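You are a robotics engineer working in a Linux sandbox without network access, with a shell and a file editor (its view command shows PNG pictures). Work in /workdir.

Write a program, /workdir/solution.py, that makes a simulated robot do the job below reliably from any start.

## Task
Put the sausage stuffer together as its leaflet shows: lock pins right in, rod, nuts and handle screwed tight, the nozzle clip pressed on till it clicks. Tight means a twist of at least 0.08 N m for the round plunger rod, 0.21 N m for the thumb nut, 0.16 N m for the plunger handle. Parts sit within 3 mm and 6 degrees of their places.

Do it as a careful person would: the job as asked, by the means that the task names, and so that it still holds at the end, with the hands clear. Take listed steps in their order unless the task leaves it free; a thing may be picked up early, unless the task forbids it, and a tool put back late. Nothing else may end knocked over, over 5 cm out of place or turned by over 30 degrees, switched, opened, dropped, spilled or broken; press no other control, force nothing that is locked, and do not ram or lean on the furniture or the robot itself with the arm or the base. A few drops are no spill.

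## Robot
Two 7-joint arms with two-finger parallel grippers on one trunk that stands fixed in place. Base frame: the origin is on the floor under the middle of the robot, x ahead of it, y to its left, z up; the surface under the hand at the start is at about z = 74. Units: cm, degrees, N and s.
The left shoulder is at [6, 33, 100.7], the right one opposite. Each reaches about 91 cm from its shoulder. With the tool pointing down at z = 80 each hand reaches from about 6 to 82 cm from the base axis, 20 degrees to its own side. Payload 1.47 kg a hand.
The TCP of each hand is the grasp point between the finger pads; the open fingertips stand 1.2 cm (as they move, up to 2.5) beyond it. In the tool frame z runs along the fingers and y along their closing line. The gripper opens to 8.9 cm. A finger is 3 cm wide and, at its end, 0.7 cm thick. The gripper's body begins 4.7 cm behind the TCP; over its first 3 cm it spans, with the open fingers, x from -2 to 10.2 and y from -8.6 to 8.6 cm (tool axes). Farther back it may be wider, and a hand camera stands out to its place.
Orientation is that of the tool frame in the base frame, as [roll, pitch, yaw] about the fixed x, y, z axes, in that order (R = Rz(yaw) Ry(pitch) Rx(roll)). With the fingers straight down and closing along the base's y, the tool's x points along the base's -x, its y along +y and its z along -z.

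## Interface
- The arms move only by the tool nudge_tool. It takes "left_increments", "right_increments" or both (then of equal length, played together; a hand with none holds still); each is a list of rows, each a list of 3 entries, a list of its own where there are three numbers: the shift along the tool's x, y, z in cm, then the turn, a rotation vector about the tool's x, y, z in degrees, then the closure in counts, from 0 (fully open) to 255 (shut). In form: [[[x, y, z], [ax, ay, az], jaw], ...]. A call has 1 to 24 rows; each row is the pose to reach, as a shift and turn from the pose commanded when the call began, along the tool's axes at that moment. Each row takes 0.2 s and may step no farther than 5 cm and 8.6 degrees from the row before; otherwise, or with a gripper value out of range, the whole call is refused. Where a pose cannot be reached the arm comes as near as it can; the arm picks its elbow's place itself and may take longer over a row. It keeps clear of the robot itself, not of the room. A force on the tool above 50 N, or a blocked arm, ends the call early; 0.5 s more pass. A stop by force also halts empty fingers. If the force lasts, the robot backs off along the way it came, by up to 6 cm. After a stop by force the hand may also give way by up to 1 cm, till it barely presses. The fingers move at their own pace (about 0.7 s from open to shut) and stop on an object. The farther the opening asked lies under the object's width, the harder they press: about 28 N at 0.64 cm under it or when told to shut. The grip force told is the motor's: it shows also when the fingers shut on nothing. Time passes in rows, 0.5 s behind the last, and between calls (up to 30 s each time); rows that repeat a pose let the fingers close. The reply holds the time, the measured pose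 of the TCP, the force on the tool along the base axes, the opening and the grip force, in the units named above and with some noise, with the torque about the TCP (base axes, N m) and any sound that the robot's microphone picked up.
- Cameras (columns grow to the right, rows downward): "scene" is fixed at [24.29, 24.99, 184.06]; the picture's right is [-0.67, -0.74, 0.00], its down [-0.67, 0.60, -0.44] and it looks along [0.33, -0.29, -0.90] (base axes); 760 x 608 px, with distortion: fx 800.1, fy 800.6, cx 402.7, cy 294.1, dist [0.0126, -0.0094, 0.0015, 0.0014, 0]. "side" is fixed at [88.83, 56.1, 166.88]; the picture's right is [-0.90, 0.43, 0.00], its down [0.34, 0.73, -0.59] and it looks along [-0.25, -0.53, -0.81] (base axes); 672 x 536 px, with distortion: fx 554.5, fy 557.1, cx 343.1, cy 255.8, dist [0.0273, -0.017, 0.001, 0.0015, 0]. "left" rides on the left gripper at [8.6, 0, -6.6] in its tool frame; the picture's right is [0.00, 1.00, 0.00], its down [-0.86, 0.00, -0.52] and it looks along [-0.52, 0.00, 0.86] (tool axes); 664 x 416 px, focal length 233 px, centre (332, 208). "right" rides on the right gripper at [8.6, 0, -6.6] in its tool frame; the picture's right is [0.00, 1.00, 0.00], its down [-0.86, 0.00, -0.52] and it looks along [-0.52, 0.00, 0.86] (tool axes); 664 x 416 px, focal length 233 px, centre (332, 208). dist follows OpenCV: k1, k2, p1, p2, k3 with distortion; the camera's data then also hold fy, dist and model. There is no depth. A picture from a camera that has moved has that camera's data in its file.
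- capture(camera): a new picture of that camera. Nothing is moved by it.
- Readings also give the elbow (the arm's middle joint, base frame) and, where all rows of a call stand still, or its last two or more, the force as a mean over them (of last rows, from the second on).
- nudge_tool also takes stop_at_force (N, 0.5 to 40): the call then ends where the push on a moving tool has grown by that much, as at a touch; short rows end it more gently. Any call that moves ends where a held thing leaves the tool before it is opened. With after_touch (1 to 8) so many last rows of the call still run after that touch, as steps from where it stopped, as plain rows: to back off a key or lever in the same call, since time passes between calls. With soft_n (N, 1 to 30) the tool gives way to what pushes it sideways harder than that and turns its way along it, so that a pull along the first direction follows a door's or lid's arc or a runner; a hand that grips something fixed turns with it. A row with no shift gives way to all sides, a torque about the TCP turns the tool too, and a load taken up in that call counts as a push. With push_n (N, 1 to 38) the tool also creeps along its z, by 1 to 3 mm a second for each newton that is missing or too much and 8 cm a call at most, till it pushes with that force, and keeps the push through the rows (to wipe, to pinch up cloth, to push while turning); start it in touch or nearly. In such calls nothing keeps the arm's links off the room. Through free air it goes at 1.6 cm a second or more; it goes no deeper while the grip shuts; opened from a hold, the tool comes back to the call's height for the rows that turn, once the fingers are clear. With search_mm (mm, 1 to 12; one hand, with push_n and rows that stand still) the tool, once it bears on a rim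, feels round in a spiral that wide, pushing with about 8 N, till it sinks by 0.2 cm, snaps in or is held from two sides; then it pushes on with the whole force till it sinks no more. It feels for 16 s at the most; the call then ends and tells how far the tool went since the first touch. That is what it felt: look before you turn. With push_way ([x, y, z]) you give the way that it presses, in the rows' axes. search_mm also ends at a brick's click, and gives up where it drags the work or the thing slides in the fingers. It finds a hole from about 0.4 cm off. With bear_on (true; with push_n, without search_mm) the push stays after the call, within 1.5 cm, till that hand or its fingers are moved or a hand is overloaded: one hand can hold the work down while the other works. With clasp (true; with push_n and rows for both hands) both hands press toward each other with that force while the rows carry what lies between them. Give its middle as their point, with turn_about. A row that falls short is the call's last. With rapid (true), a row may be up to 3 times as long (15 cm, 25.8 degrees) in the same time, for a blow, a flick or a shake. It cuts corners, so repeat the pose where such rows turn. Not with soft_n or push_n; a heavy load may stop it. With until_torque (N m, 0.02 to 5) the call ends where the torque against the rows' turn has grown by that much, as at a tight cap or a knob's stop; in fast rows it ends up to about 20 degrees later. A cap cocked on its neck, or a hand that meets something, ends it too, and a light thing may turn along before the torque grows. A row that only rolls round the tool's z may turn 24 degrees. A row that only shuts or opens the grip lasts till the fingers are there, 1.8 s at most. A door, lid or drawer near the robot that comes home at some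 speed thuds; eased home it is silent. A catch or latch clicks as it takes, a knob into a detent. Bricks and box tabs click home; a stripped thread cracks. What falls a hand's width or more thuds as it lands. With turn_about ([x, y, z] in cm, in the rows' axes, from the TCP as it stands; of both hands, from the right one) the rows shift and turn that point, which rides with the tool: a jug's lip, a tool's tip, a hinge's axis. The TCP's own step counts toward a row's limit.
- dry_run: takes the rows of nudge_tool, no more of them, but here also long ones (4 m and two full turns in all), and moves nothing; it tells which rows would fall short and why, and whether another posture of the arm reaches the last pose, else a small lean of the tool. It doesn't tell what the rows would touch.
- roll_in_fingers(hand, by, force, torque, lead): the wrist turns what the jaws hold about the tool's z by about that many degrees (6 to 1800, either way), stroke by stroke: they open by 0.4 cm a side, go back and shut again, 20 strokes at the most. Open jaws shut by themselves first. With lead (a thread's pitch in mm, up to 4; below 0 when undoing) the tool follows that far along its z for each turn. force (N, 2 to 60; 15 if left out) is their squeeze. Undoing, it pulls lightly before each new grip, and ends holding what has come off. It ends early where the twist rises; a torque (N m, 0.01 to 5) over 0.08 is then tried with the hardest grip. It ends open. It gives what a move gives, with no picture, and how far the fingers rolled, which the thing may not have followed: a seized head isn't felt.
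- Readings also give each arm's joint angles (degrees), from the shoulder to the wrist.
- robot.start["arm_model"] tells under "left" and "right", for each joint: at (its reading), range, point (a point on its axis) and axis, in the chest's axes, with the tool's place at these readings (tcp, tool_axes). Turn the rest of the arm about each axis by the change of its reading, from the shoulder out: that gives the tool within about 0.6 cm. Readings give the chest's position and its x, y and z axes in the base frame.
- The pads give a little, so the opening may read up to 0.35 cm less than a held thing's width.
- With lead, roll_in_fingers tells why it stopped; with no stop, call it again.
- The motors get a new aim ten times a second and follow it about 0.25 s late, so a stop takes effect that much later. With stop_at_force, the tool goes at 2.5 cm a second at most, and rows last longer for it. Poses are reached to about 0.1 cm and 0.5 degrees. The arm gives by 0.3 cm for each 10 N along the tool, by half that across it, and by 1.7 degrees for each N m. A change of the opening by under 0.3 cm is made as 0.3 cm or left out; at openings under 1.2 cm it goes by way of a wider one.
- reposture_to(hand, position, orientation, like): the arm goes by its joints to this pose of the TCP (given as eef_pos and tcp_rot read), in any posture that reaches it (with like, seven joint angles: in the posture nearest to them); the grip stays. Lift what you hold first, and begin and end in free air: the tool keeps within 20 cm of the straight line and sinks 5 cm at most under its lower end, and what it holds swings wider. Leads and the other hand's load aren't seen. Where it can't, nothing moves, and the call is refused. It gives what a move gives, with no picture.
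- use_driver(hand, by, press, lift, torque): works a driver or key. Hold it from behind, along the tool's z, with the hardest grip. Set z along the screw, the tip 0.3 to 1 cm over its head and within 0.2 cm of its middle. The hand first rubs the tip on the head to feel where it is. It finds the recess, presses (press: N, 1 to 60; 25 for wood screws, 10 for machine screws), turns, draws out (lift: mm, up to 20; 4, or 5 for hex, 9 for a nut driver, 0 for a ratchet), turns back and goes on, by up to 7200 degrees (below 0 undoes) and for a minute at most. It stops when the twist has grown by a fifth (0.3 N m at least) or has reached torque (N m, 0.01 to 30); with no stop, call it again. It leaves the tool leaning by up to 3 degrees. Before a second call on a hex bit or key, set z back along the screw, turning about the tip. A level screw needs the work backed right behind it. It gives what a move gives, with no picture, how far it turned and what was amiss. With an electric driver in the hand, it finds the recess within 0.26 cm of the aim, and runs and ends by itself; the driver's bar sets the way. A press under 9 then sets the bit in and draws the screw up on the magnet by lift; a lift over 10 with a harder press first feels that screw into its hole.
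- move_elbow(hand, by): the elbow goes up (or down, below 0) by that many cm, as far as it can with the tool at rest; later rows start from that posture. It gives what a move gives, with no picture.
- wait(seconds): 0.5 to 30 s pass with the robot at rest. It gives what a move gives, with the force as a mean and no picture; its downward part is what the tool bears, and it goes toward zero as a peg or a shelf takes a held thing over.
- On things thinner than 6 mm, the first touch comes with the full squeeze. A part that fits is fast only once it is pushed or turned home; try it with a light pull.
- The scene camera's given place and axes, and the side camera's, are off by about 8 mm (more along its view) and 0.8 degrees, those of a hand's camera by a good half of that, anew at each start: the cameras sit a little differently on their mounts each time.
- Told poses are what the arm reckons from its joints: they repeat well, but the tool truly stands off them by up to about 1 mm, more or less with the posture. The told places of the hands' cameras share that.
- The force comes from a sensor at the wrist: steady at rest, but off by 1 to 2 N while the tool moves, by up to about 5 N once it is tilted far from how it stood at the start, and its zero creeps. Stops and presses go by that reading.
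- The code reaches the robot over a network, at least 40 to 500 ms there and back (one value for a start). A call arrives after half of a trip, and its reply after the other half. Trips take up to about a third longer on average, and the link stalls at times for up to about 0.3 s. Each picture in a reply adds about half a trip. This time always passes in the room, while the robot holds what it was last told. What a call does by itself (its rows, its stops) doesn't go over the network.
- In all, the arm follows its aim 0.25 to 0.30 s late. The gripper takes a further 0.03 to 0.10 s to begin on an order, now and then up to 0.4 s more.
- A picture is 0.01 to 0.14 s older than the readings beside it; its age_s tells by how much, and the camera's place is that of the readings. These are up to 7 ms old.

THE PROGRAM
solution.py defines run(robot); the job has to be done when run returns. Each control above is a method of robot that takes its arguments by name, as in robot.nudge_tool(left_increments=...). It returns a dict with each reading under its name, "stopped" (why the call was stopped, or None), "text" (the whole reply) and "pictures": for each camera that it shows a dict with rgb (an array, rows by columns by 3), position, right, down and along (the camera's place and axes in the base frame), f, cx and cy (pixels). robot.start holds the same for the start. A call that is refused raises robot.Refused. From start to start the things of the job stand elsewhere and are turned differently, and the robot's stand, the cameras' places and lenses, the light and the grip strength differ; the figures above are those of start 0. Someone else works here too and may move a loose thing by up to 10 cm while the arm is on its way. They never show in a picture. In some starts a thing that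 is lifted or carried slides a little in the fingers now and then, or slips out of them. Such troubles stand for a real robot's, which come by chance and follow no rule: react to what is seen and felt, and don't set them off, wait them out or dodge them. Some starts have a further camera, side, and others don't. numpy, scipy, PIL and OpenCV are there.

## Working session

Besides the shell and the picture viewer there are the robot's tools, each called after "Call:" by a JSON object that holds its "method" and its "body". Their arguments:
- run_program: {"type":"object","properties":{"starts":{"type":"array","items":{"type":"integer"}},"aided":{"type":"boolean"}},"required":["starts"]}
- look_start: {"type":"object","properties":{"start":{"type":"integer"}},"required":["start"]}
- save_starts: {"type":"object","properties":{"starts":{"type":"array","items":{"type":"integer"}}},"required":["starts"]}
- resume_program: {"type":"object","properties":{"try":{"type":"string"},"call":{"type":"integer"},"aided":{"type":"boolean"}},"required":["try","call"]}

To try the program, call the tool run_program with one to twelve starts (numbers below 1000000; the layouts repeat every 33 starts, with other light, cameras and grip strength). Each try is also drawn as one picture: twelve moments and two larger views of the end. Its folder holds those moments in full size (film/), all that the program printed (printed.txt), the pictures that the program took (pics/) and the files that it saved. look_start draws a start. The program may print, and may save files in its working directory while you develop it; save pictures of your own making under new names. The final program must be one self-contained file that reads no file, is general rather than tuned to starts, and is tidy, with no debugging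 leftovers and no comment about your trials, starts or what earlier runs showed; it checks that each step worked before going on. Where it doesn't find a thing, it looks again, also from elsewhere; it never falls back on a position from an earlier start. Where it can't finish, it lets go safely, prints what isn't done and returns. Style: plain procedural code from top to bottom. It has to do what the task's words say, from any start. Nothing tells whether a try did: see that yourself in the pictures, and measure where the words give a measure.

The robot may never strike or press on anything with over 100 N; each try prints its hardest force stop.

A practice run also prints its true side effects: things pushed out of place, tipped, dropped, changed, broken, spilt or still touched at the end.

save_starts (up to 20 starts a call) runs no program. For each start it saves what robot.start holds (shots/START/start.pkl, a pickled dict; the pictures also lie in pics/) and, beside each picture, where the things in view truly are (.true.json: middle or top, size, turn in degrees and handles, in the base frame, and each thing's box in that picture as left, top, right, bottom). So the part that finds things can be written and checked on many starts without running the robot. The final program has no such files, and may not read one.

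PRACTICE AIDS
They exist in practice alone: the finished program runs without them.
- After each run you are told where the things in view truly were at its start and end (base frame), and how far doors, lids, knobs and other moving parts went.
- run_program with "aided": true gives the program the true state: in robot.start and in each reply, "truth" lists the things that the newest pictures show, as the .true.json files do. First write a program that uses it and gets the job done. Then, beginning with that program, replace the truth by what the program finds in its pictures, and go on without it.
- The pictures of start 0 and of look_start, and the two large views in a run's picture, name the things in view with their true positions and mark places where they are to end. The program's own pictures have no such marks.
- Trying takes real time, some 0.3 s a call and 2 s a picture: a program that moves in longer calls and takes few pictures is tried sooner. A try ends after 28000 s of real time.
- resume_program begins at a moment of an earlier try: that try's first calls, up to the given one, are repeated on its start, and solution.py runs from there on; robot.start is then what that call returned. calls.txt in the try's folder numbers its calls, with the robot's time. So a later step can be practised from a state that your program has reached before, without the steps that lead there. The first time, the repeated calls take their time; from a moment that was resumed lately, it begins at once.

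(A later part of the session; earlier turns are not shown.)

```bash
cd /workdir; cat src/50_sight* src/60_grasp*
```

```text
# ---------------------------------------------------------------- looking

ON_BENCH = (0.5, 0.5, 0.02, 0, 0, 5)
IN_AIR = (0.25, 0.25, 0.25, 1, 1, 1)
IN_FINGERS = (0.3, 0.05, 0.15, 0.7, 3, 1.5)


def look(hand):
    picture = link["robot"].capture(camera=hand)["pictures"][hand]
    return view_from(hand, picture)


def view_from(hand, picture):
    tool = arms[hand]["pose"].copy()
    tool[:3, :3] = Rotation.from_matrix(np.c_[picture["right"], picture["down"], picture["along"]]).as_matrix() @ MOUNT[:3, :3].T
    view = make_view(hand, picture, tool, arms[hand]["width"])
    view["robot"] = np.vstack([hand_solids(hand, tool), arm_solids(OTHER[hand])])
    return view


def fit_pose(model, pose, views, others, spread, frame, tries=1):
    """Improve a pose by a step along the axes of the frame. Returns it and the share of edges that it meets."""
    blinds = [np.vstack([others, view["robot"]]) for view in views]
    spread = np.array(spread) + 1e-5

    def changed(numbers):
        return stepped(frame, numbers) @ inverse(frame) @ pose

    def scenes(numbers):
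        return [(view, camera_of(view), model, changed(numbers), blind) for view, blind in zip(views, blinds)]

    results = [fit(scenes, spread, (5, 3, 2, 2))]
    for first in np.random.default_rng(0).normal(size=(tries - 1, 6)):
        results.append(fit(scenes, spread, (14, 10, 7, 5, 3, 2, 2), first * spread * (len(results) > 1)))
    most = max(count for _, _, count in results) + 1
    numbers, share, _ = max(results, key=lambda result: result[1] * min(1.0, 1.5 * result[2] / most) - 0.004 * np.linalg.norm(result[0] / spread))
    return changed(numbers), share


def middle_of(name):
    edges = shape_of(name)["edges"][:, :3]
    return (edges.min(0) + edges.max(0)) / 2


def refit(name, views, spread=ON_BENCH, tries=6):
    """Where the pictures show a thing that is near its known place."""
    return fit_pose(shape_of(name), places[name], views, solids_of(other for other in places if other != name), spread,
                    shift(*apply(places[name], middle_of(name))), tries)


def refit_machine(view):
    """Move the base and what is fitted to it to where the picture shows them."""
    names = ["base"] + fitted
    machine = joined(*(moved(shape_of(name), places[name]) for name in names))
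    level = shift(z=BENCH - places["base"][2, 3])
    change, share = fit_pose(machine, level, [view], solids_of(name for name in places if name not in names),
                             (0.15, 0.15, 0.05, 0, 0, 0.5), places["base"], 3)
    if share > 0.4:
        places.update({name: change @ places[name] for name in names})
    return share


def refit_top(name, view):
    """Where the upper end of a fitted part stands; it may be loose on its seat, or lean."""
    model = shape_of(name)
    upper = dict(model, edges=model["edges"][model["edges"][:, 2] > model["edges"][:, 2].max() - 6])
    pose, share = fit_pose(upper, places[name], [view], solids_of(other for other in places if other != name),
                           (0.18, 0.18, 0, 0, 0, 0), places["base"], 4)
    if share > 0.45:
        places[name] = pose
    return share


def refit_held(view, spread=IN_FINGERS, tries=8):
    """How the picture shows the part lying in the fingers."""
    hand, tool = view["hand"], view["tool"]
    name, grip = held[hand]
    fingers = moved_solids(joined(pad_shape(view["width"]), linkage_shape(view["width"]))["solids"], tool)
    pose, share = fit_pose(shape_of(name), tool @ grip, [dict(view, robot=fingers)], solids_of(places), spread,
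                           tool @ shift(z=fingertip(view["width"]) - 0.8), tries)
    return inverse(tool) @ pose, share


def finger_edges(width):
    """The edges of the finger pads that the hand's own camera sees."""
    y, tip = width / 2 + 0.015, fingertip(width) - 0.2
    edges = []
    for side in SIDES:
        edges += [straight_edge((-1.43, side * y, tip - 3.4), (-1.43, side * y, tip - 0.4), (0, -side, 0), (-1, 0, 0), 0, BLACK),
                  straight_edge((-1.1, side * y, tip), (1.1, side * y, tip), (0, -side, 0), (0, 0, 1), 0, BLACK),
                  straight_edge((1.47, side * (y + 0.05), tip + 0.05), (1.47, side * (y + 0.45), tip + 0.05), (1, 0, 0), (0, 0, 1), 0, BLACK)]
    return shape(edges)


def calibrate(views):
    """Find how the cameras sit on the hands, from pictures of the base and of the fingers."""
    start, others = dict(mounts), solids_of(name for name in places if name != "base")
    pads = [finger_edges(view["width"]) for view in views]
    blinds = [np.vstack([others, view["robot"]]) for view in views]

    def scenes(numbers):
        mount = {hand: stepped(start[hand], numbers[6 * k:6 * k + 6]) for k, hand in enumerate(HANDS, 1)}
        base = stepped(places["base"], numbers[:6])
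        return [scene for view, edges, blind in zip(views, pads, blinds) for camera in [view["tool"] @ mount[view["hand"]]]
                for scene in ((view, camera, SHAPES["base"], base, blind), (view, camera, edges, view["tool"], others[:0]))]

    numbers, share, _ = fit(scenes, (1, 1, 0.05, 0.1, 0.1, 3) + (0.3, 0.3, 0.3, 0.5, 0.5, 0.5) * 2, (12, 9, 6, 4, 3, 2, 2))
    places["base"] = stepped(places["base"], numbers[:6])
    mounts.update({hand: stepped(start[hand], numbers[6 * k:6 * k + 6]) for k, hand in enumerate(HANDS, 1)})
    return share


def viewpoint(point, distance, bearing, slant, roll=0):
    """The tool's pose from which its camera looks at a point, along a bearing and so far off the vertical."""
    return shift(*point) @ turn(z=bearing) @ turn(y=180 - slant) @ turn(z=roll + 90) @ shift(z=-distance) @ inverse(MOUNT)


# ---------------------------------------------------------------- choosing a grip
# A hold is a point of a part, the axis along which the fingers close on it, its width there,
# the room to leave on each side, how far below the point the pads may go, and a cost.

HOLDS = {
    "base": [((0, 0, 6.8), Y, 8.0, 0.44, 0.6, 0)],
    "gasket": [((0, 4.26, 0.29), Y, 0.92, 0.7, 0.2, 0)],
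    "seal": [((0, 3.49, 0.39), Y, 1.03, 0.55, 0.17, 0)],
    "piston": [((0, 0, 2.75), Y, 2.4, 1.0, 0.55, 0)],
    "rod": [((0, 0, 10.6), Y, 1.4, 0.8, 0.9, 0), ((0, 0, 8.0), Y, 1.4, 0.8, 2, 1), ((0, 0, 5.5), Y, 1.4, 0.8, 2, 1)],
    "barrel": [((0, 0, z), Y, 8.7, 0.09, 2.2, cost) for z, cost in ((7, 0), (5.5, 0.5), (8.5, 0.5))],
    "post": [((0, 0, z), axis, 1.4, 0.7, 2, cost) for z, cost in ((9, 0), (11.5, 0.5), (14, 1)) for axis in (X, Y)],
    "pin": [((0.9, 0, 0), Y, 1.85, 0.8, 0.8, 0)],
    "crossbar": [((0, y, 0.7), X, 3.2, 0.9, 0.55, abs(y) / 2) for y in (0, 3)] + [((0, 4, 0.7), Z, 1.4, 0.9, 1.4, 1)],
    "nut": [((0, 0, 1.15), Y, 2.94, 0.9, 0.65, 0)],
    "handle": [((0, 0, 2.1), X, 2.1, 0.9, 1.0, 0), ((0, 0, 1.57), Z, 3.14, 0.9, 0.9, 0), ((0, 3.8, 1.57), Z, 3.14, 0.9, 0.9, 0.5)],
    "nozzle": [((-3.9, 0, 0), Y, 2.15, 0.8, 0.9, 0)],
    "clip": [((0, 0, 0.3), Y, 5.9, 0.7, 0.9, 0)],
}
# How far each part goes in, along its way, from where it can first touch.
TRAVELS = {"gasket": 1.4, "piston": 0.2, "seal": 1.0, "rod": 1.35, "barrel": 16.8, "post": 3.3, "pin": 3.0, "crossbar": 5.4,
           "nut": 1.25, "handle": 1.3, "nozzle": 3.7, "clip": 1.4}
LEADING = {"barrel": (0.0, 0, 0), "post": (0.0, 0, 0), "pin": (5.0, 0, 0), "nozzle": (0.0, 0, 0)}
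SHORT = {"gasket": 1.6, "seal": 1.2, "pin": 1.4}
STANDOFF = 5.0
MEETING_PLACE = (42, 0, 98)
SCREWED = ("rod", "nut", "handle")


def way_of(name):
    return X if kind_of(name) == "pin" else -Z


def grips_of(name, pose, holds=None):
    """All ways to take a part that lies so."""
    grips, seen = [], set()
    for (point, axis, width, slack, sink, cost), twin in itertools.product(holds or HOLDS[kind_of(name)], SYMMETRIES[kind_of(name)]):
        point, axis = apply(pose @ twin, point), (pose @ twin)[:3, :3] @ axis
        if abs(axis[2]) > 0.3:
            continue
        sink = min(sink, point[2] - BENCH - 0.17)
        for tilt, flip in itertools.product(range(-75, 76, 15), (0, 180)):
            sine, cosine = abs(np.sin(np.radians(tilt))), np.cos(np.radians(tilt))
            inset = min(1.5, max(sink / 2, sink - 1.3 * cosine) / max(sine, 1e-3))
            depth = min(1.5, (sink - inset * sine) / cosine)
            upright = aimed(point, axis * axis[2] - Z, np.cross(Z, axis))
            tool = upright @ turn(y=-tilt) @ shift(np.sign(tilt) * (inset - 1.5), 0, depth - fingertip(width)) @ turn(z=flip)
            key = tuple(np.round(tool[:3].ravel() + 0.013, 1))
            if key not in seen:
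                seen.add(key)
                grips.append({"tool": tool, "grip": inverse(tool) @ pose, "width": width, "opening": min(width + 2 * slack, WIDEST),
                              "cost": cost + (tilt / (50 if sink > 0.45 else 8)) ** 2 + 0.3 * (1.5 - inset) / sink, "twin": twin})
    return grips


def grip_key(grip):
    """The same for grips that differ only by the part's symmetry."""
    return tuple(np.round((grip["grip"] @ grip["twin"])[:3].ravel() + 0.013, 1))


def crowding(others, poses, width, in_room=True):
    """The cost of coming close to other things at these poses of the hand; infinite where it would touch."""
    fingers = housing = 4.0
    for tool in poses:
        fingers = min(fingers, gap(others, placed(finger_skin(round(width, 1)), tool)))
        housing = min(housing, gap(others, placed(HOUSING_SKIN, tool)))
        housing = min(housing, gap(ROOM["solids"], placed(linkage_skin(round(width, 1)), tool))) if in_room else housing
        if min(fingers, housing) < 0.08:
            return np.inf
    return 3 * ramp(fingers, 1.0, 0.08) ** 2 + 3 * ramp(housing, 2.0, 0.08) ** 2


def reach_cost(hand, poses):
    spare = min(spare_reach(hand, tool) for tool in poses)
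    return np.inf if spare < 0.25 else 2 * ramp(spare, 3, 0.25) ** 2


def lift_of(name):
    """Far enough up to be clear of the rack or of whatever the part lies beside."""
    return 4.5 if kind_of(name) in ("post", "rod") else 2.0


def taking(hand, name, grip, without=()):
    """The cost of taking a part with this grip, and the posture for it."""
    tool = grip["tool"]
    approach = [tool @ shift(z=-back) for back in (0, 2.5, STANDOFF)]
    lifted = shift(z=lift_of(name)) @ tool
    cost = reach_cost(hand, [tool, lifted, approach[-1]])
    others, own = solids_of(other for other in places if other not in (name, *without)), np.vstack([ROOM["solids"], solids_of([name])])
    if cost == np.inf or min(hand_gap(own, pose, grip["opening"]) for pose in approach[:2]) < 0.03:
        return np.inf, None
    cost += max(crowding(others, approach, grip["opening"]), crowding(others, [tool, lifted], grip["width"]))
    if cost == np.inf:
        return np.inf, None
    posture, awkward = best_posture(hand, tool, np.vstack([ROOM["solids"], others]))
    return cost + awkward, posture


def leaving(hand, name, grip, goals, back):
    """The cheapest of these goals for a part so gripped, which comes to it from the offset back: cost, goal and posture."""
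    others = solids_of(other for other in places if other != name)
    options = []
    for goal in goals:
        tool = goal @ inverse(grip["grip"])
        cost = reach_cost(hand, [tool, shift(*back) @ tool]) if tool[2, 2] < 0.1 else np.inf
        if cost < np.inf:
            options.append((cost + strain(hand, postures_for(hand, tool)).min(initial=np.inf), cost, goal, tool))
    best = np.inf, None, None
    for bound, cost, goal, tool in sorted(options, key=lambda option: option[0]):
        if bound >= best[0]:
            break
        if hand_gap(ROOM["solids"], tool, grip["width"]) < 0.03:
            continue
        cost += crowding(others, [shift(*share * back) @ tool for share in (0, 0.3, 0.6, 1)], grip["width"]) / 2
        if cost < np.inf:
            cost += crowding(others, [tool @ shift(z=-away) for away in (0, 2.5, STANDOFF)], min(grip["width"] + 0.55, WIDEST)) / 2
        if cost < best[0]:
            posture, awkward = best_posture(hand, tool, np.vstack([ROOM["solids"], others]))
            best = min(best, (cost + awkward, goal, posture), key=lambda option: option[0])
    return best


def choose_grip(name, afterwards, hands=HANDS, without=()):
    """The best hand and grip for a part, given afterwards(hand, grip), the cost of what is to be done with it."""
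    options = []
    for hand, grip in itertools.product(hands, grips_of(name, places[name])):
        cost = grip["cost"] + reach_cost(hand, [grip["tool"], shift(z=lift_of(name)) @ grip["tool"]])
        if cost < np.inf:
            options.append((cost, hand, grip))
    best, later = {"total": np.inf}, {}
    for bound, hand, grip in sorted(options, key=lambda option: option[0]):
        key = hand, grip_key(grip)
        if bound + later.get(key, 0) >= best["total"]:
            continue
        cost, posture = taking(hand, name, grip, without)
        if cost + grip["cost"] < best["total"] and key not in later:
            later[key] = afterwards(hand, grip)
        if cost + grip["cost"] + later.get(key, 0) < best["total"]:
            best = dict(grip, hand=hand, posture=posture, total=cost + grip["cost"] + later[key])
    return best if best["total"] < np.inf else None


def seat_of(name):
    return places["base"] @ SEATS[name]


def blindness(name, grip, way):
    """The cost of a grip from which the camera cannot watch the part's leading end go in."""
    eye = apply(inverse(grip["grip"]), MOUNT[:3, 3])
    point = np.array(LEADING.get(kind_of(name), (0.0, 0.0, 0.0))) + (kind_of(name) == "barrel") * 4.4 * unit(eye * (1, 1, 0))
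    off_axis, off_middle = angle_between(point - eye, way), angle_between(apply(grip["grip"], point) - MOUNT[:3, 3], MOUNT[:3, 2])
    return 4 * ramp(off_axis, 22, 10) + 4 * ramp(off_axis, 55, 85) ** 2 + 6 * ramp(off_middle, 30, 42)


def seating(hand, name, grip):
    """The best way to bring a part, so gripped, to its seat."""
    kind, seat = kind_of(name), seat_of(name)
    if kind in SCREWED and (grip["grip"][2, 2] > -0.995 or np.hypot(*grip["grip"][:2, 3]) > 0.6):
        return np.inf, None, None
    way = seat[:3, :3] @ way_of(name)
    short = SHORT.get(kind, 0)
    goals = [shift(*-short * way) @ seat @ twin for twin in SYMMETRIES[kind]]
    cost, goal, posture = leaving(hand, name, grip, goals, -(TRAVELS[kind] + 1.2 - short) * way)
    return cost + (blindness(name, grip, way_of(name)) if kind in LEADING else 0), goal, posture


def choose_touch(tools, back, width, without, hands=HANDS):
    """The best hand and pose, of these, for a push with empty fingers that comes from the offset back."""
    others = solids_of(name for name in places if name not in without)
    best = {"total": np.inf}
    for hand, (cost, tool) in itertools.product(hands, tools):
        way = [shift(*share * back) @ tool for share in (0, 0.5, 1)]
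        cost += reach_cost(hand, way)
        cost += crowding(others, way, width) if cost < best["total"] else np.inf
        if cost < best["total"]:
            posture, awkward = best_posture(hand, tool, np.vstack([ROOM["solids"], others]))
            best = min(best, {"total": cost + awkward, "hand": hand, "tool": tool, "posture": posture}, key=lambda option: option["total"])
    if best["total"] == np.inf:
        raise Trouble(f"no hand can press on the {without[0]}")
    return best["hand"], best["tool"], best["posture"]


def seating_grips(hand, name):
    """The grips with which a hand could fit a part, the best first."""
    costs, grips = {}, []
    for grip in grips_of(name, seat_of(name)):
        key = grip_key(grip)
        if key not in costs:
            costs[key] = grip["cost"] + seating(hand, name, grip)[0]
        if costs[key] < np.inf:
            grips.append(dict(grip, hand=hand, total=costs[key]))
    return sorted(grips, key=lambda grip: grip["total"])


def meeting(giver, given, wanted):
    """How the part, so gripped, can be passed on into one of the wanted grips: that grip with its place and postures."""
    taker, solids = OTHER[giver], obstacles()
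    fingers = moved_solids(joined(pad_shape(given["opening"]), linkage_shape(given["opening"]), HOUSING, CAMERA)["solids"], inverse(given["grip"]))
    pairs = []
    for grip in wanted:
        if len(pairs) < 12 and angle_between(grip["grip"][2, :3], given["grip"][2, :3]) > 70:
            poses = [inverse(grip["grip"]) @ shift(z=-back) for back in (0, 2.5, STANDOFF)]
            pairs += [(grip["total"] + cost, grip) for cost in [crowding(fingers, poses, grip["opening"], False)] if cost < np.inf]
    best = {"total": np.inf}
    for bound, grip in sorted(pairs, key=lambda pair: pair[0])[:3]:
        grips = {giver: given["grip"], taker: grip["grip"]}
        frame = aimed(inverse(grips[taker])[:3, 3], grips["right"][2, :3] - grips["left"][2, :3], (0.6, 0.5, 0.4))
        for spin, swing in itertools.product(range(0, 360, 30), (0, 25, -25)):
            pose = shift(*MEETING_PLACE) @ turn(x=swing - 90) @ turn(z=spin) @ inverse(frame)
            tools = {hand: pose @ inverse(grips[hand]) for hand in HANDS}
            if all(tool[2, 2] < 0.2 and hand_gap(solids, tool @ shift(z=-2), WIDEST) > 2 for tool in tools.values()):
                postures = {hand: best_posture(hand, tools[hand], solids) for hand in HANDS}
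                total = bound + sum(cost for _, cost in postures.values()) / 2
                if total < best["total"]:
                    best = dict(grip, total=total, place=pose, posture=postures[taker][0], offering=postures[giver][0])
    return best
```

```bash
cd /workdir; cat src/70_handling* src/80_steps*
```

```text
# ---------------------------------------------------------------- taking and putting

def grasp(name, grip, spread=ON_BENCH):
    """Go to a part, look at it once more, and close the fingers on it."""
    hand = grip["hand"]
    set_jaws(hand, grip["opening"])
    travel(hand, grip["tool"] @ shift(z=-STANDOFF), grip["posture"])
    pose, share = refit(name, [look(hand)], spread)
    if share < 0.4:
        raise Trouble(f"the {name} is not where it was")
    places[name] = pose
    tool = pose @ inverse(grip["grip"])
    glide(hand, tool @ shift(z=1 - STANDOFF))
    if not glide(hand, tool, 0.5, stop_at_force=8):
        glide(hand, tool @ shift(z=-STANDOFF))
        raise Trouble(f"the fingers met something on their way to the {name}")
    set_jaws(hand, 0)
    if not -0.5 < arms[hand]["width"] - grip["width"] < 0.4:
        set_jaws(hand, grip["opening"])
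        glide(hand, tool @ shift(z=-STANDOFF))
        raise Trouble(f"the fingers did not close on the {name} as they should")
    arms[hand]["gripped"] = arms[hand]["width"]


def note_grip(name, grip):
    offset = (inverse(arms[grip["hand"]]["pose"]) @ places.pop(name))[:3, 3] - grip["grip"][:3, 3]
    held[grip["hand"]] = name, shift(offset[0], 0, offset[2]) @ grip["grip"]


def take(name, grip):
    """Pick a part up and see how it lies in the fingers."""
    hand = grip["hand"]
    make_way_for(hand)
    grasp(name, grip)
    note_grip(name, grip)
    glide(hand, shift(z=lift_of(name)) @ arms[hand]["aim"], 0.8)
    check_grip(look(hand))


def check_grip(view):
    hand = view["hand"]
    name = held[hand][0]
    grip, share = refit_held(view)
    if share < 0.3:
        raise Trouble(f"the {name} is not seen in the fingers")
    held[hand] = name, grip


def draw_back(hand, room=0.5):
    """Open the fingers and draw them back."""
    set_jaws(hand, arms[hand]["width"] + 2 * room + 0.2)
    glide(hand, arms[hand]["aim"] @ shift(z=-STANDOFF), 0.8)


def let_go(hand, room=0.5):
    name, grip = held.pop(hand)
    places[name] = arms[hand]["pose"] @ grip
    draw_back(hand, room)


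def hand_over(giver, plan):
    """Pass a part to the other hand."""
    taker, name = OTHER[giver], held[giver][0]
    make_way_for(giver)
    travel(giver, plan["place"] @ inverse(held[giver][1]), plan["offering"])
    check_grip(look(giver))
    places[name] = arms[giver]["pose"] @ held.pop(giver)[1]
    try:
        grasp(name, dict(plan, tool=places[name] @ inverse(plan["grip"])), IN_AIR)
    except Trouble:
        held[giver] = name, inverse(arms[giver]["pose"]) @ places.pop(name)
        raise
    note_grip(name, plan)
    draw_back(giver)
    check_grip(look(taker))
    make_way_for(taker)


def calibration_views(hand):
    """Pictures of the base from several sides."""
    make_way_for(hand)
    point, views = apply(places["base"], (-1, 0, 4)), []
    ahead = heading(point - SHOULDERS[hand])
    for bearing, roll, slants in ((ahead, 0, range(30, 70, 5)), (ahead, 180, range(-10, 40, 5)), (ahead * 2.5, 0, range(55, 80, 5))):
        solids = np.vstack([obstacles(), arm_solids(OTHER[hand])])
        for slant, distance in itertools.product(slants, (21, 25)):
            tool = viewpoint(point, distance, bearing, slant, roll)
            if spare_reach(hand, tool) > 1.5 and hand_gap(solids, tool, WIDEST) > 3 and best_posture(hand, tool, solids)[0] is not None:
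                travel(hand, tool)
                views.append(look(hand))
                break
    return views


def free_spots(name, keep_free):
    """Poses on the open bench for a part that lies as it does now, the handiest first."""
    solids, pose = np.vstack([solids_of(other for other in places if other != name), keep_free]), places[name]
    middle = apply(pose, middle_of(name))
    lying = shift(z=BENCH - apply(pose, part_skin(kind_of(name))[:, :3])[:, 2].min()) @ shift(-middle[0], -middle[1]) @ pose
    spots = []
    for x, y, yaw in itertools.product(range(36, 70, 3), range(-39, 40, 3), (0, 45, -45, 90)):
        spot = shift(x, y) @ turn(z=yaw) @ lying
        balls = placed(part_skin(kind_of(name)), spot)
        if balls[:, 0].min() > 32 and (yaw == 0 or kind_of(name) == "crossbar"):
            room = gap(solids, balls)
            if room > 1.5:
                spots.append((2 * (4 - room) + (np.hypot(x - 48, y - np.clip(middle[1], -20, 20)) + abs(yaw) / 10) / 10, spot))
    return [spot for _, spot in sorted(spots, key=lambda pair: pair[0])[:8]]


def put_aside(name, keep_free):
    """Move a loose part to a free spot."""
    spots = free_spots(name, keep_free)
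    grip = choose_grip(name, lambda hand, grip: leaving(hand, name, grip, spots, 2.5 * Z)[0])
    if grip is None:
        raise Trouble(f"the {name} cannot be moved out of the way")
    hand = grip["hand"]
    _, spot, posture = leaving(hand, name, grip, spots, 2.5 * Z)
    take(name, grip)
    travel(hand, shift(z=2.5) @ spot @ inverse(held[hand][1]), posture)
    check_grip(look(hand))
    glide(hand, shift(z=0.6) @ spot @ inverse(held[hand][1]), 0.8)
    glide(hand, shift(z=-0.3) @ spot @ inverse(held[hand][1]), 0.2, stop_at_force=3)
    let_go(hand)
    places[name] = spot
    places[name] = refit(name, [look(hand)])[0]


def swept_by_base(goal):
    step = step_between(places["base"], goal)
    plate = box((-6.6, 6.6), (-10.8, 10.8), (0, 6))["solids"]
    return np.vstack([moved_solids(plate, stepped(places["base"], step * share)) for share in np.linspace(0, 1, 5)])


def in_the_way(solids, room):
    return [name for name in places if name != "base" and gap(solids, placed(part_skin(kind_of(name)), places[name])) < room]


def base_goal():
    """Where both hands reach down on to the finished stuffer, with the least clearing up to get it there."""
    best = np.inf, None
    for x, y in itertools.product(range(56, 67), range(-8, 11)):
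        goal = shift(x, y, places["base"][2, 3])
        cost = np.linalg.norm(goal[:2, 3] - places["base"][:2, 3]) / 10
        cost += sum(1.5 * ramp(spare_reach(hand, goal @ shift(z=28) @ DOWN), 4.5, 0.5) ** 2 + reach_cost(hand, [goal @ shift(z=28) @ DOWN]) for hand in HANDS)
        if cost < best[0]:
            swept = swept_by_base(goal)
            cost += sum(1 if name in SEATS else 0.5 for name in in_the_way(swept, 2.2)) + 99 * any(name not in SEATS for name in in_the_way(swept, 0.8))
            best = min(best, (cost, goal), key=lambda pair: pair[0])
    return best[1]


def bring_base_near():
    """The base is too heavy to lift, so it is slid along the bench."""
    goal = base_goal()
    swept = swept_by_base(goal)
    for name in in_the_way(swept, 2.2):
        if name in SEATS:
            put_aside(name, swept)
    way = [stepped(places["base"], step_between(places["base"], goal) * share) for share in (0.25, 0.5, 0.75, 1)]
    grip = choose_grip("base", lambda hand, grip: sum(leaving(hand, "base", grip, [pose], 0 * Z)[0] for pose in way) / 4)
    if grip is None:
        raise Trouble("no hand can slide the base nearer")
    hand = grip["hand"]
    make_way_for(hand)
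    grasp("base", grip)
    held[hand] = "base", inverse(arms[hand]["pose"]) @ places.pop("base")
    glide(hand, goal @ inverse(held[hand][1]), 0.6)
    let_go(hand)
    places["base"][2, 3] = goal[2, 3]
    places["base"] = refit("base", [look(hand)])[0]


# ---------------------------------------------------------------- bringing a part to its seat

GUIDES = {"seal": ["piston"], "rod": ["piston"], "crossbar": ["post 1", "post 2"], "nut 1": ["post 1"], "nut 2": ["post 2"], "handle": ["rod"]}
ASIDE = {"crossbar": 4.5, "handle": 3.0, "nut": 2.5}                   # held so far aside, the part does not hide its guides
ENTERED = {"rod": 1.0, "nut": 0.95, "handle": 0.97, "clip": 0.95}      # so far from its seat, the part is surely on its way in


def load_pose(hand):
    return arms[hand]["pose"] @ held[hand][1]


def bring(hand, pose, pace, **options):
    """Glide so that the part in the hand comes to a pose."""
    return glide(hand, pose @ inverse(held[hand][1]), pace, **options)


def guided_seat(name):
    """A part's seat, shifted as far as the parts that it goes on to stand off theirs."""
    offsets = [places[guide][:3, 3] - seat_of(guide)[:3, 3] for guide in GUIDES.get(name, ["base"])]
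    return shift(*np.mean(offsets, axis=0)[:2]) @ seat_of(name)


def line_up(hand, name):
    """Hold a part just short of where it goes in. Returns its goal, as this hand's camera sees it, and the way in."""
    kind, way = kind_of(name), places["base"][:3, :3] @ way_of(name)
    _, goal, posture = seating(hand, name, {"grip": held[hand][1], "width": arms[hand]["width"]})
    if goal is None:
        raise Trouble(f"the {name} lies badly in the fingers")
    on_seat = inverse(seat_of(name)) @ goal
    entry = TRAVELS[kind] - SHORT.get(kind, 0)
    side = (goal @ inverse(held[hand][1]))[:3, 1] * (1, 1, 0)
    side = ASIDE.get(kind, 0) * side * (-1 if side @ (goal[:3, 3] - SHOULDERS[hand]) > 0 else 1)
    travel(hand, shift(*side - max(entry + 1.5, 2) * way) @ goal @ inverse(held[hand][1]), posture)
    hover = -max((2.7 if kind == "barrel" else entry) + 0.7, 0.7) * way
    for attempt in range(4):
        view = look(hand)
        check_grip(view)
        if attempt == 0 or name not in GUIDES:
            refit_machine(view)
        for guide in GUIDES.get(name, ()) if attempt == 0 or kind not in ASIDE else ():
            refit_top(guide, view)
        goal = guided_seat(name) @ on_seat
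        error = step_between(shift(*hover) @ goal, load_pose(hand))
        if attempt and np.linalg.norm(error[:3]) < 0.3:
            break
        if not bring(hand, shift(*hover) @ goal, 0.8, stop_at_force=5):
            raise Trouble(f"the {name} met something on its way")
    bring(hand, shift(*hover) @ goal, 0.8)
    return goal, way


def insert(hand, name):
    """Put the part in the hand on its seat, feeling round for the way in where it catches."""
    kind = kind_of(name)
    goal, way = line_up(hand, name)
    bring(hand, shift(*(0 if kind in SHORT else 0.3) * way) @ goal, 0.15, stop_at_force=4)
    for width in (3, 5, None):
        if (goal[:3, 3] - load_pose(hand)[:3, 3]) @ way < ENTERED.get(kind, 0.4):
            return
        if width and kind not in ("gasket", "seal", "piston"):
            nudge(hand, [np.zeros(6)] * 2, push_n=8, search_mm=width, push_way=(way @ arms[hand]["aim"][:3, :3]).tolist())
    bring(hand, shift(*-max(TRAVELS[kind] - SHORT.get(kind, 0) + 1.5, 2) * way) @ goal, 0.8)
    raise Trouble(f"the {name} did not go in")


def note_fitted(name):
    places[name] = guided_seat(name)
    fitted.append(name)


def seen_on_seat(hand, name, spread=(0.25, 0.25, 0.25, 3, 3, 0)):
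    """Look at a fitted part. Returns its pose in the axes of its seat, and how well the picture shows it."""
    view = look(hand)
    refit_machine(view)
    pose, share = refit(name, [view], spread)
    return inverse(seat_of(name)) @ pose, share


def press(hand, tool, posture, back, force):
    """Push with the fingers from the offset back towards a pose. Returns how far short of it they stop."""
    make_way_for(hand)
    travel(hand, shift(*back) @ tool, posture)
    glide(hand, shift(*-0.5 * unit(back)) @ tool, 0.2, stop_at_force=force)
    short = (arms[hand]["pose"][:3, 3] - tool[:3, 3]) @ unit(back)
    glide(hand, shift(*back + 1.5 * Z) @ tool, 0.8)
    return short


def level_ring(hand, name):
    """Press a ring down where it has caught on its way."""
    thickness, width = {"gasket": (0.58, 8.35), "seal": (0.78, 6.75)}[name]
    for _ in range(4):
        pose, share = seen_on_seat(hand, name)
        if share < 0.35 or np.hypot(*pose[:2, 3]) > 1.0:
            break
        if angle_between(pose[:3, 2], Z) < 2.5 and pose[2, 3] < 0.18:
            return
        top = seat_of(name) @ shift(*pose[:2, 3], thickness + fingertip(width)) @ turn(z=heading(pose[:3, 2]))
        tools = [(abs(wrapped(angle - 90, 180)) / 15, top @ turn(z=angle) @ DOWN) for angle in range(0, 360, 30)]
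        hand, tool, posture = choose_touch(tools, 3 * Z, width, [name, "piston", "base"])
        set_jaws(hand, width)
        press(hand, tool, posture, 3 * Z, 7)
    raise Trouble(f"the {name} does not lie on its seat")


def push_pin_home(name):
    """The fingers that hold a pin cannot follow it right in, so a fingertip pushes it the rest of the way."""
    seat = seat_of(name)
    tools = [(abs(swing) / 30 + abs(tilt - 35) / 30, seat @ turn(z=swing) @ DOWN @ turn(y=-tilt) @ shift(1.5, 0, -fingertip(0)))
             for tilt in (25, 35, 45) for swing in (0, 20, -20)]
    hand, tool, posture = choose_touch(tools, -3 * seat[:3, 0], 0, [name])
    set_jaws(hand, 0)
    for force, height in ((8, 0), (14, 0.3), (14, -0.3)):
        if press(hand, shift(z=height) @ tool, posture, -3 * seat[:3, 0], force) < 0.35:
            return
    raise Trouble(f"the {name} does not go right in")


# ---------------------------------------------------------------- screwing

TIGHT = {"rod": 0.08, "nut": 0.21, "handle": 0.16}
PITCH = {"rod": 0.1, "nut": 0.125, "handle": 0.1}
ROLL_LIMIT = 160
GIVE = 0.05         # cm that the arm gives along the tool for each newton


def rolled(hand):
    """How far the last joint stands from the middle of its range; clockwise seen from above counts up."""
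    return SIGNS[hand][6] * arms[hand]["joints"][6]


def roll(hand, angle, sink=0.0, pace=23.5, **options):
    count = int(np.ceil(abs(angle) / pace)) or 1
    return nudge(hand, [np.array([0, 0, sink, 0, 0, angle]) * row / count for row in range(1, count + 1)], **options)


def twist(hand):
    return arms[hand]["torque"][2]


def upright(hand, place):
    """The tool's pose at a place, pointing straight down and turned as it is now."""
    return aimed(place, -Z, arms[hand]["aim"][:3, 0])


def regrip(hand, name, place, back):
    """Open the fingers, turn the wrist back and close them again. Returns the twist that is read with no load."""
    clear = 2.4 if name == "handle" else 0.7 * arms[hand]["crept"]
    set_jaws(hand, arms[hand]["gripped"] + 1.3)
    if clear:
        glide(hand, upright(hand, place + clear * Z), 1.3)
    roll(hand, -back)
    unloaded = twist(hand)
    there = glide(hand, upright(hand, place), 0.7, stop_at_force=8)
    if there:
        set_jaws(hand, 0)
    if not there or abs(arms[hand]["width"] - arms[hand]["gripped"]) > 0.45:
        raise Trouble(f"the fingers lost their hold on the {name}")
    return unloaded


def tighten(hand, name, place):
    """Turn on in small steps till the twist is well above what is asked, or the fingers slip above it."""
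    unloaded, twists = regrip(hand, name, place, max(0, rolled(hand) - 40)), [0.0]
    for _ in range(18):
        nudge(hand, [np.array([0, 0, 0, 0, 0, 4.0])] * 2)
        twists.append(twist(hand) - unloaded)
        if np.mean(twists[-2:]) > 1.5 * TIGHT[kind_of(name)]:
            return True
    return np.mean(twists[-6:]) > 1.15 * TIGHT[kind_of(name)]


def tighten_handle(hand, place):
    """Nothing holds the plunger but the piston's friction, so the fingertips press on the handle as they turn it.

    The handle ends along the crossbar. Returns whether it is tight.
    """
    top = place + (load_pose(hand)[2, 3] + 3.14 + fingertip(6) - arms[hand]["pose"][2, 3]) * Z
    left = (heading(load_pose(hand)[:3, 0]) - heading(places["base"][:3, 0]) - 50) % 180 + 50
    across, twists = 90, []
    set_jaws(hand, arms[hand]["gripped"] + 1.3)
    while left > 1:
        glide(hand, upright(hand, top + 0.8 * Z), 1.0)
        roll(hand, (rolled(hand) + across + ROLL_LIMIT) % 180 - ROLL_LIMIT - rolled(hand))
        set_jaws(hand, 6)
        unloaded, weightless = twist(hand), arms[hand]["force"][2]
        if glide(hand, upright(hand, top - 0.5 * Z), 0.2, stop_at_force=4):
            raise Trouble("the fingertips missed the handle")
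        for _ in range(3):
            nudge(hand, [np.array([0, 0, GIVE * (25 + weightless - arms[hand]["force"][2]), 0, 0, 0])] * 2)
        angle = min(left, 130)
        for _ in range(4):
            roll(hand, angle / 4, pace=5)
            twists.append(twist(hand) - unloaded)
            if twists[-1] > 0.8:
                raise Trouble("the handle is caught on something")
        left, across = left - angle, 0
    glide(hand, upright(hand, top + 0.8 * Z), 0.5)
    roll(hand, 90 if rolled(hand) < 0 else -90)
    return np.mean(twists[-3:]) > 1.2 * TIGHT["handle"]


def screw_tight(hand, name):
    """Screw on the part in the hand, which has entered its thread."""
    kind = kind_of(name)
    place = np.r_[load_pose(hand)[:2, 3], arms[hand]["pose"][2, 3]]
    lowest = place[2] + seat_of(name)[2, 3] - load_pose(hand)[2, 3] - 0.1
    for _ in range(26):
        back = rolled(hand) + ROLL_LIMIT
        regrip(hand, name, place, back // 180 * 180 if kind == "handle" else back)
        angle = min(ROLL_LIMIT - rolled(hand), 180 if kind == "handle" else 320)
        sink, before = PITCH[kind] * angle / 360, rolled(hand)
        if kind == "handle":
            nudge(hand, [np.array([0, 0, 8 * GIVE, 0, 0, 0])])
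        stopped = roll(hand, angle, sink, until_torque=0.065)["stopped"]
        place[2] = max(lowest, place[2] - sink * (rolled(hand) - before) / angle)
        if (stopped or place[2] == lowest) and (tighten_handle(hand, place) if kind == "handle" else tighten(hand, name, place)):
            return
    raise Trouble(f"the {name} does not come tight")


def piston_grip(hand):
    """A grip on the piston's hub that leaves room for the other hand to turn the rod."""
    sweep = joined(tube(4, 20, 23), tube(7.5, 23, 28), tube(11.5, 28, 60))["solids"]
    sweep = moved_solids(sweep, places["base"])
    return choose_grip("piston", lambda hand, grip: crowding(sweep, [grip["tool"]], grip["opening"]), [hand], ("rod", "seal"))
```

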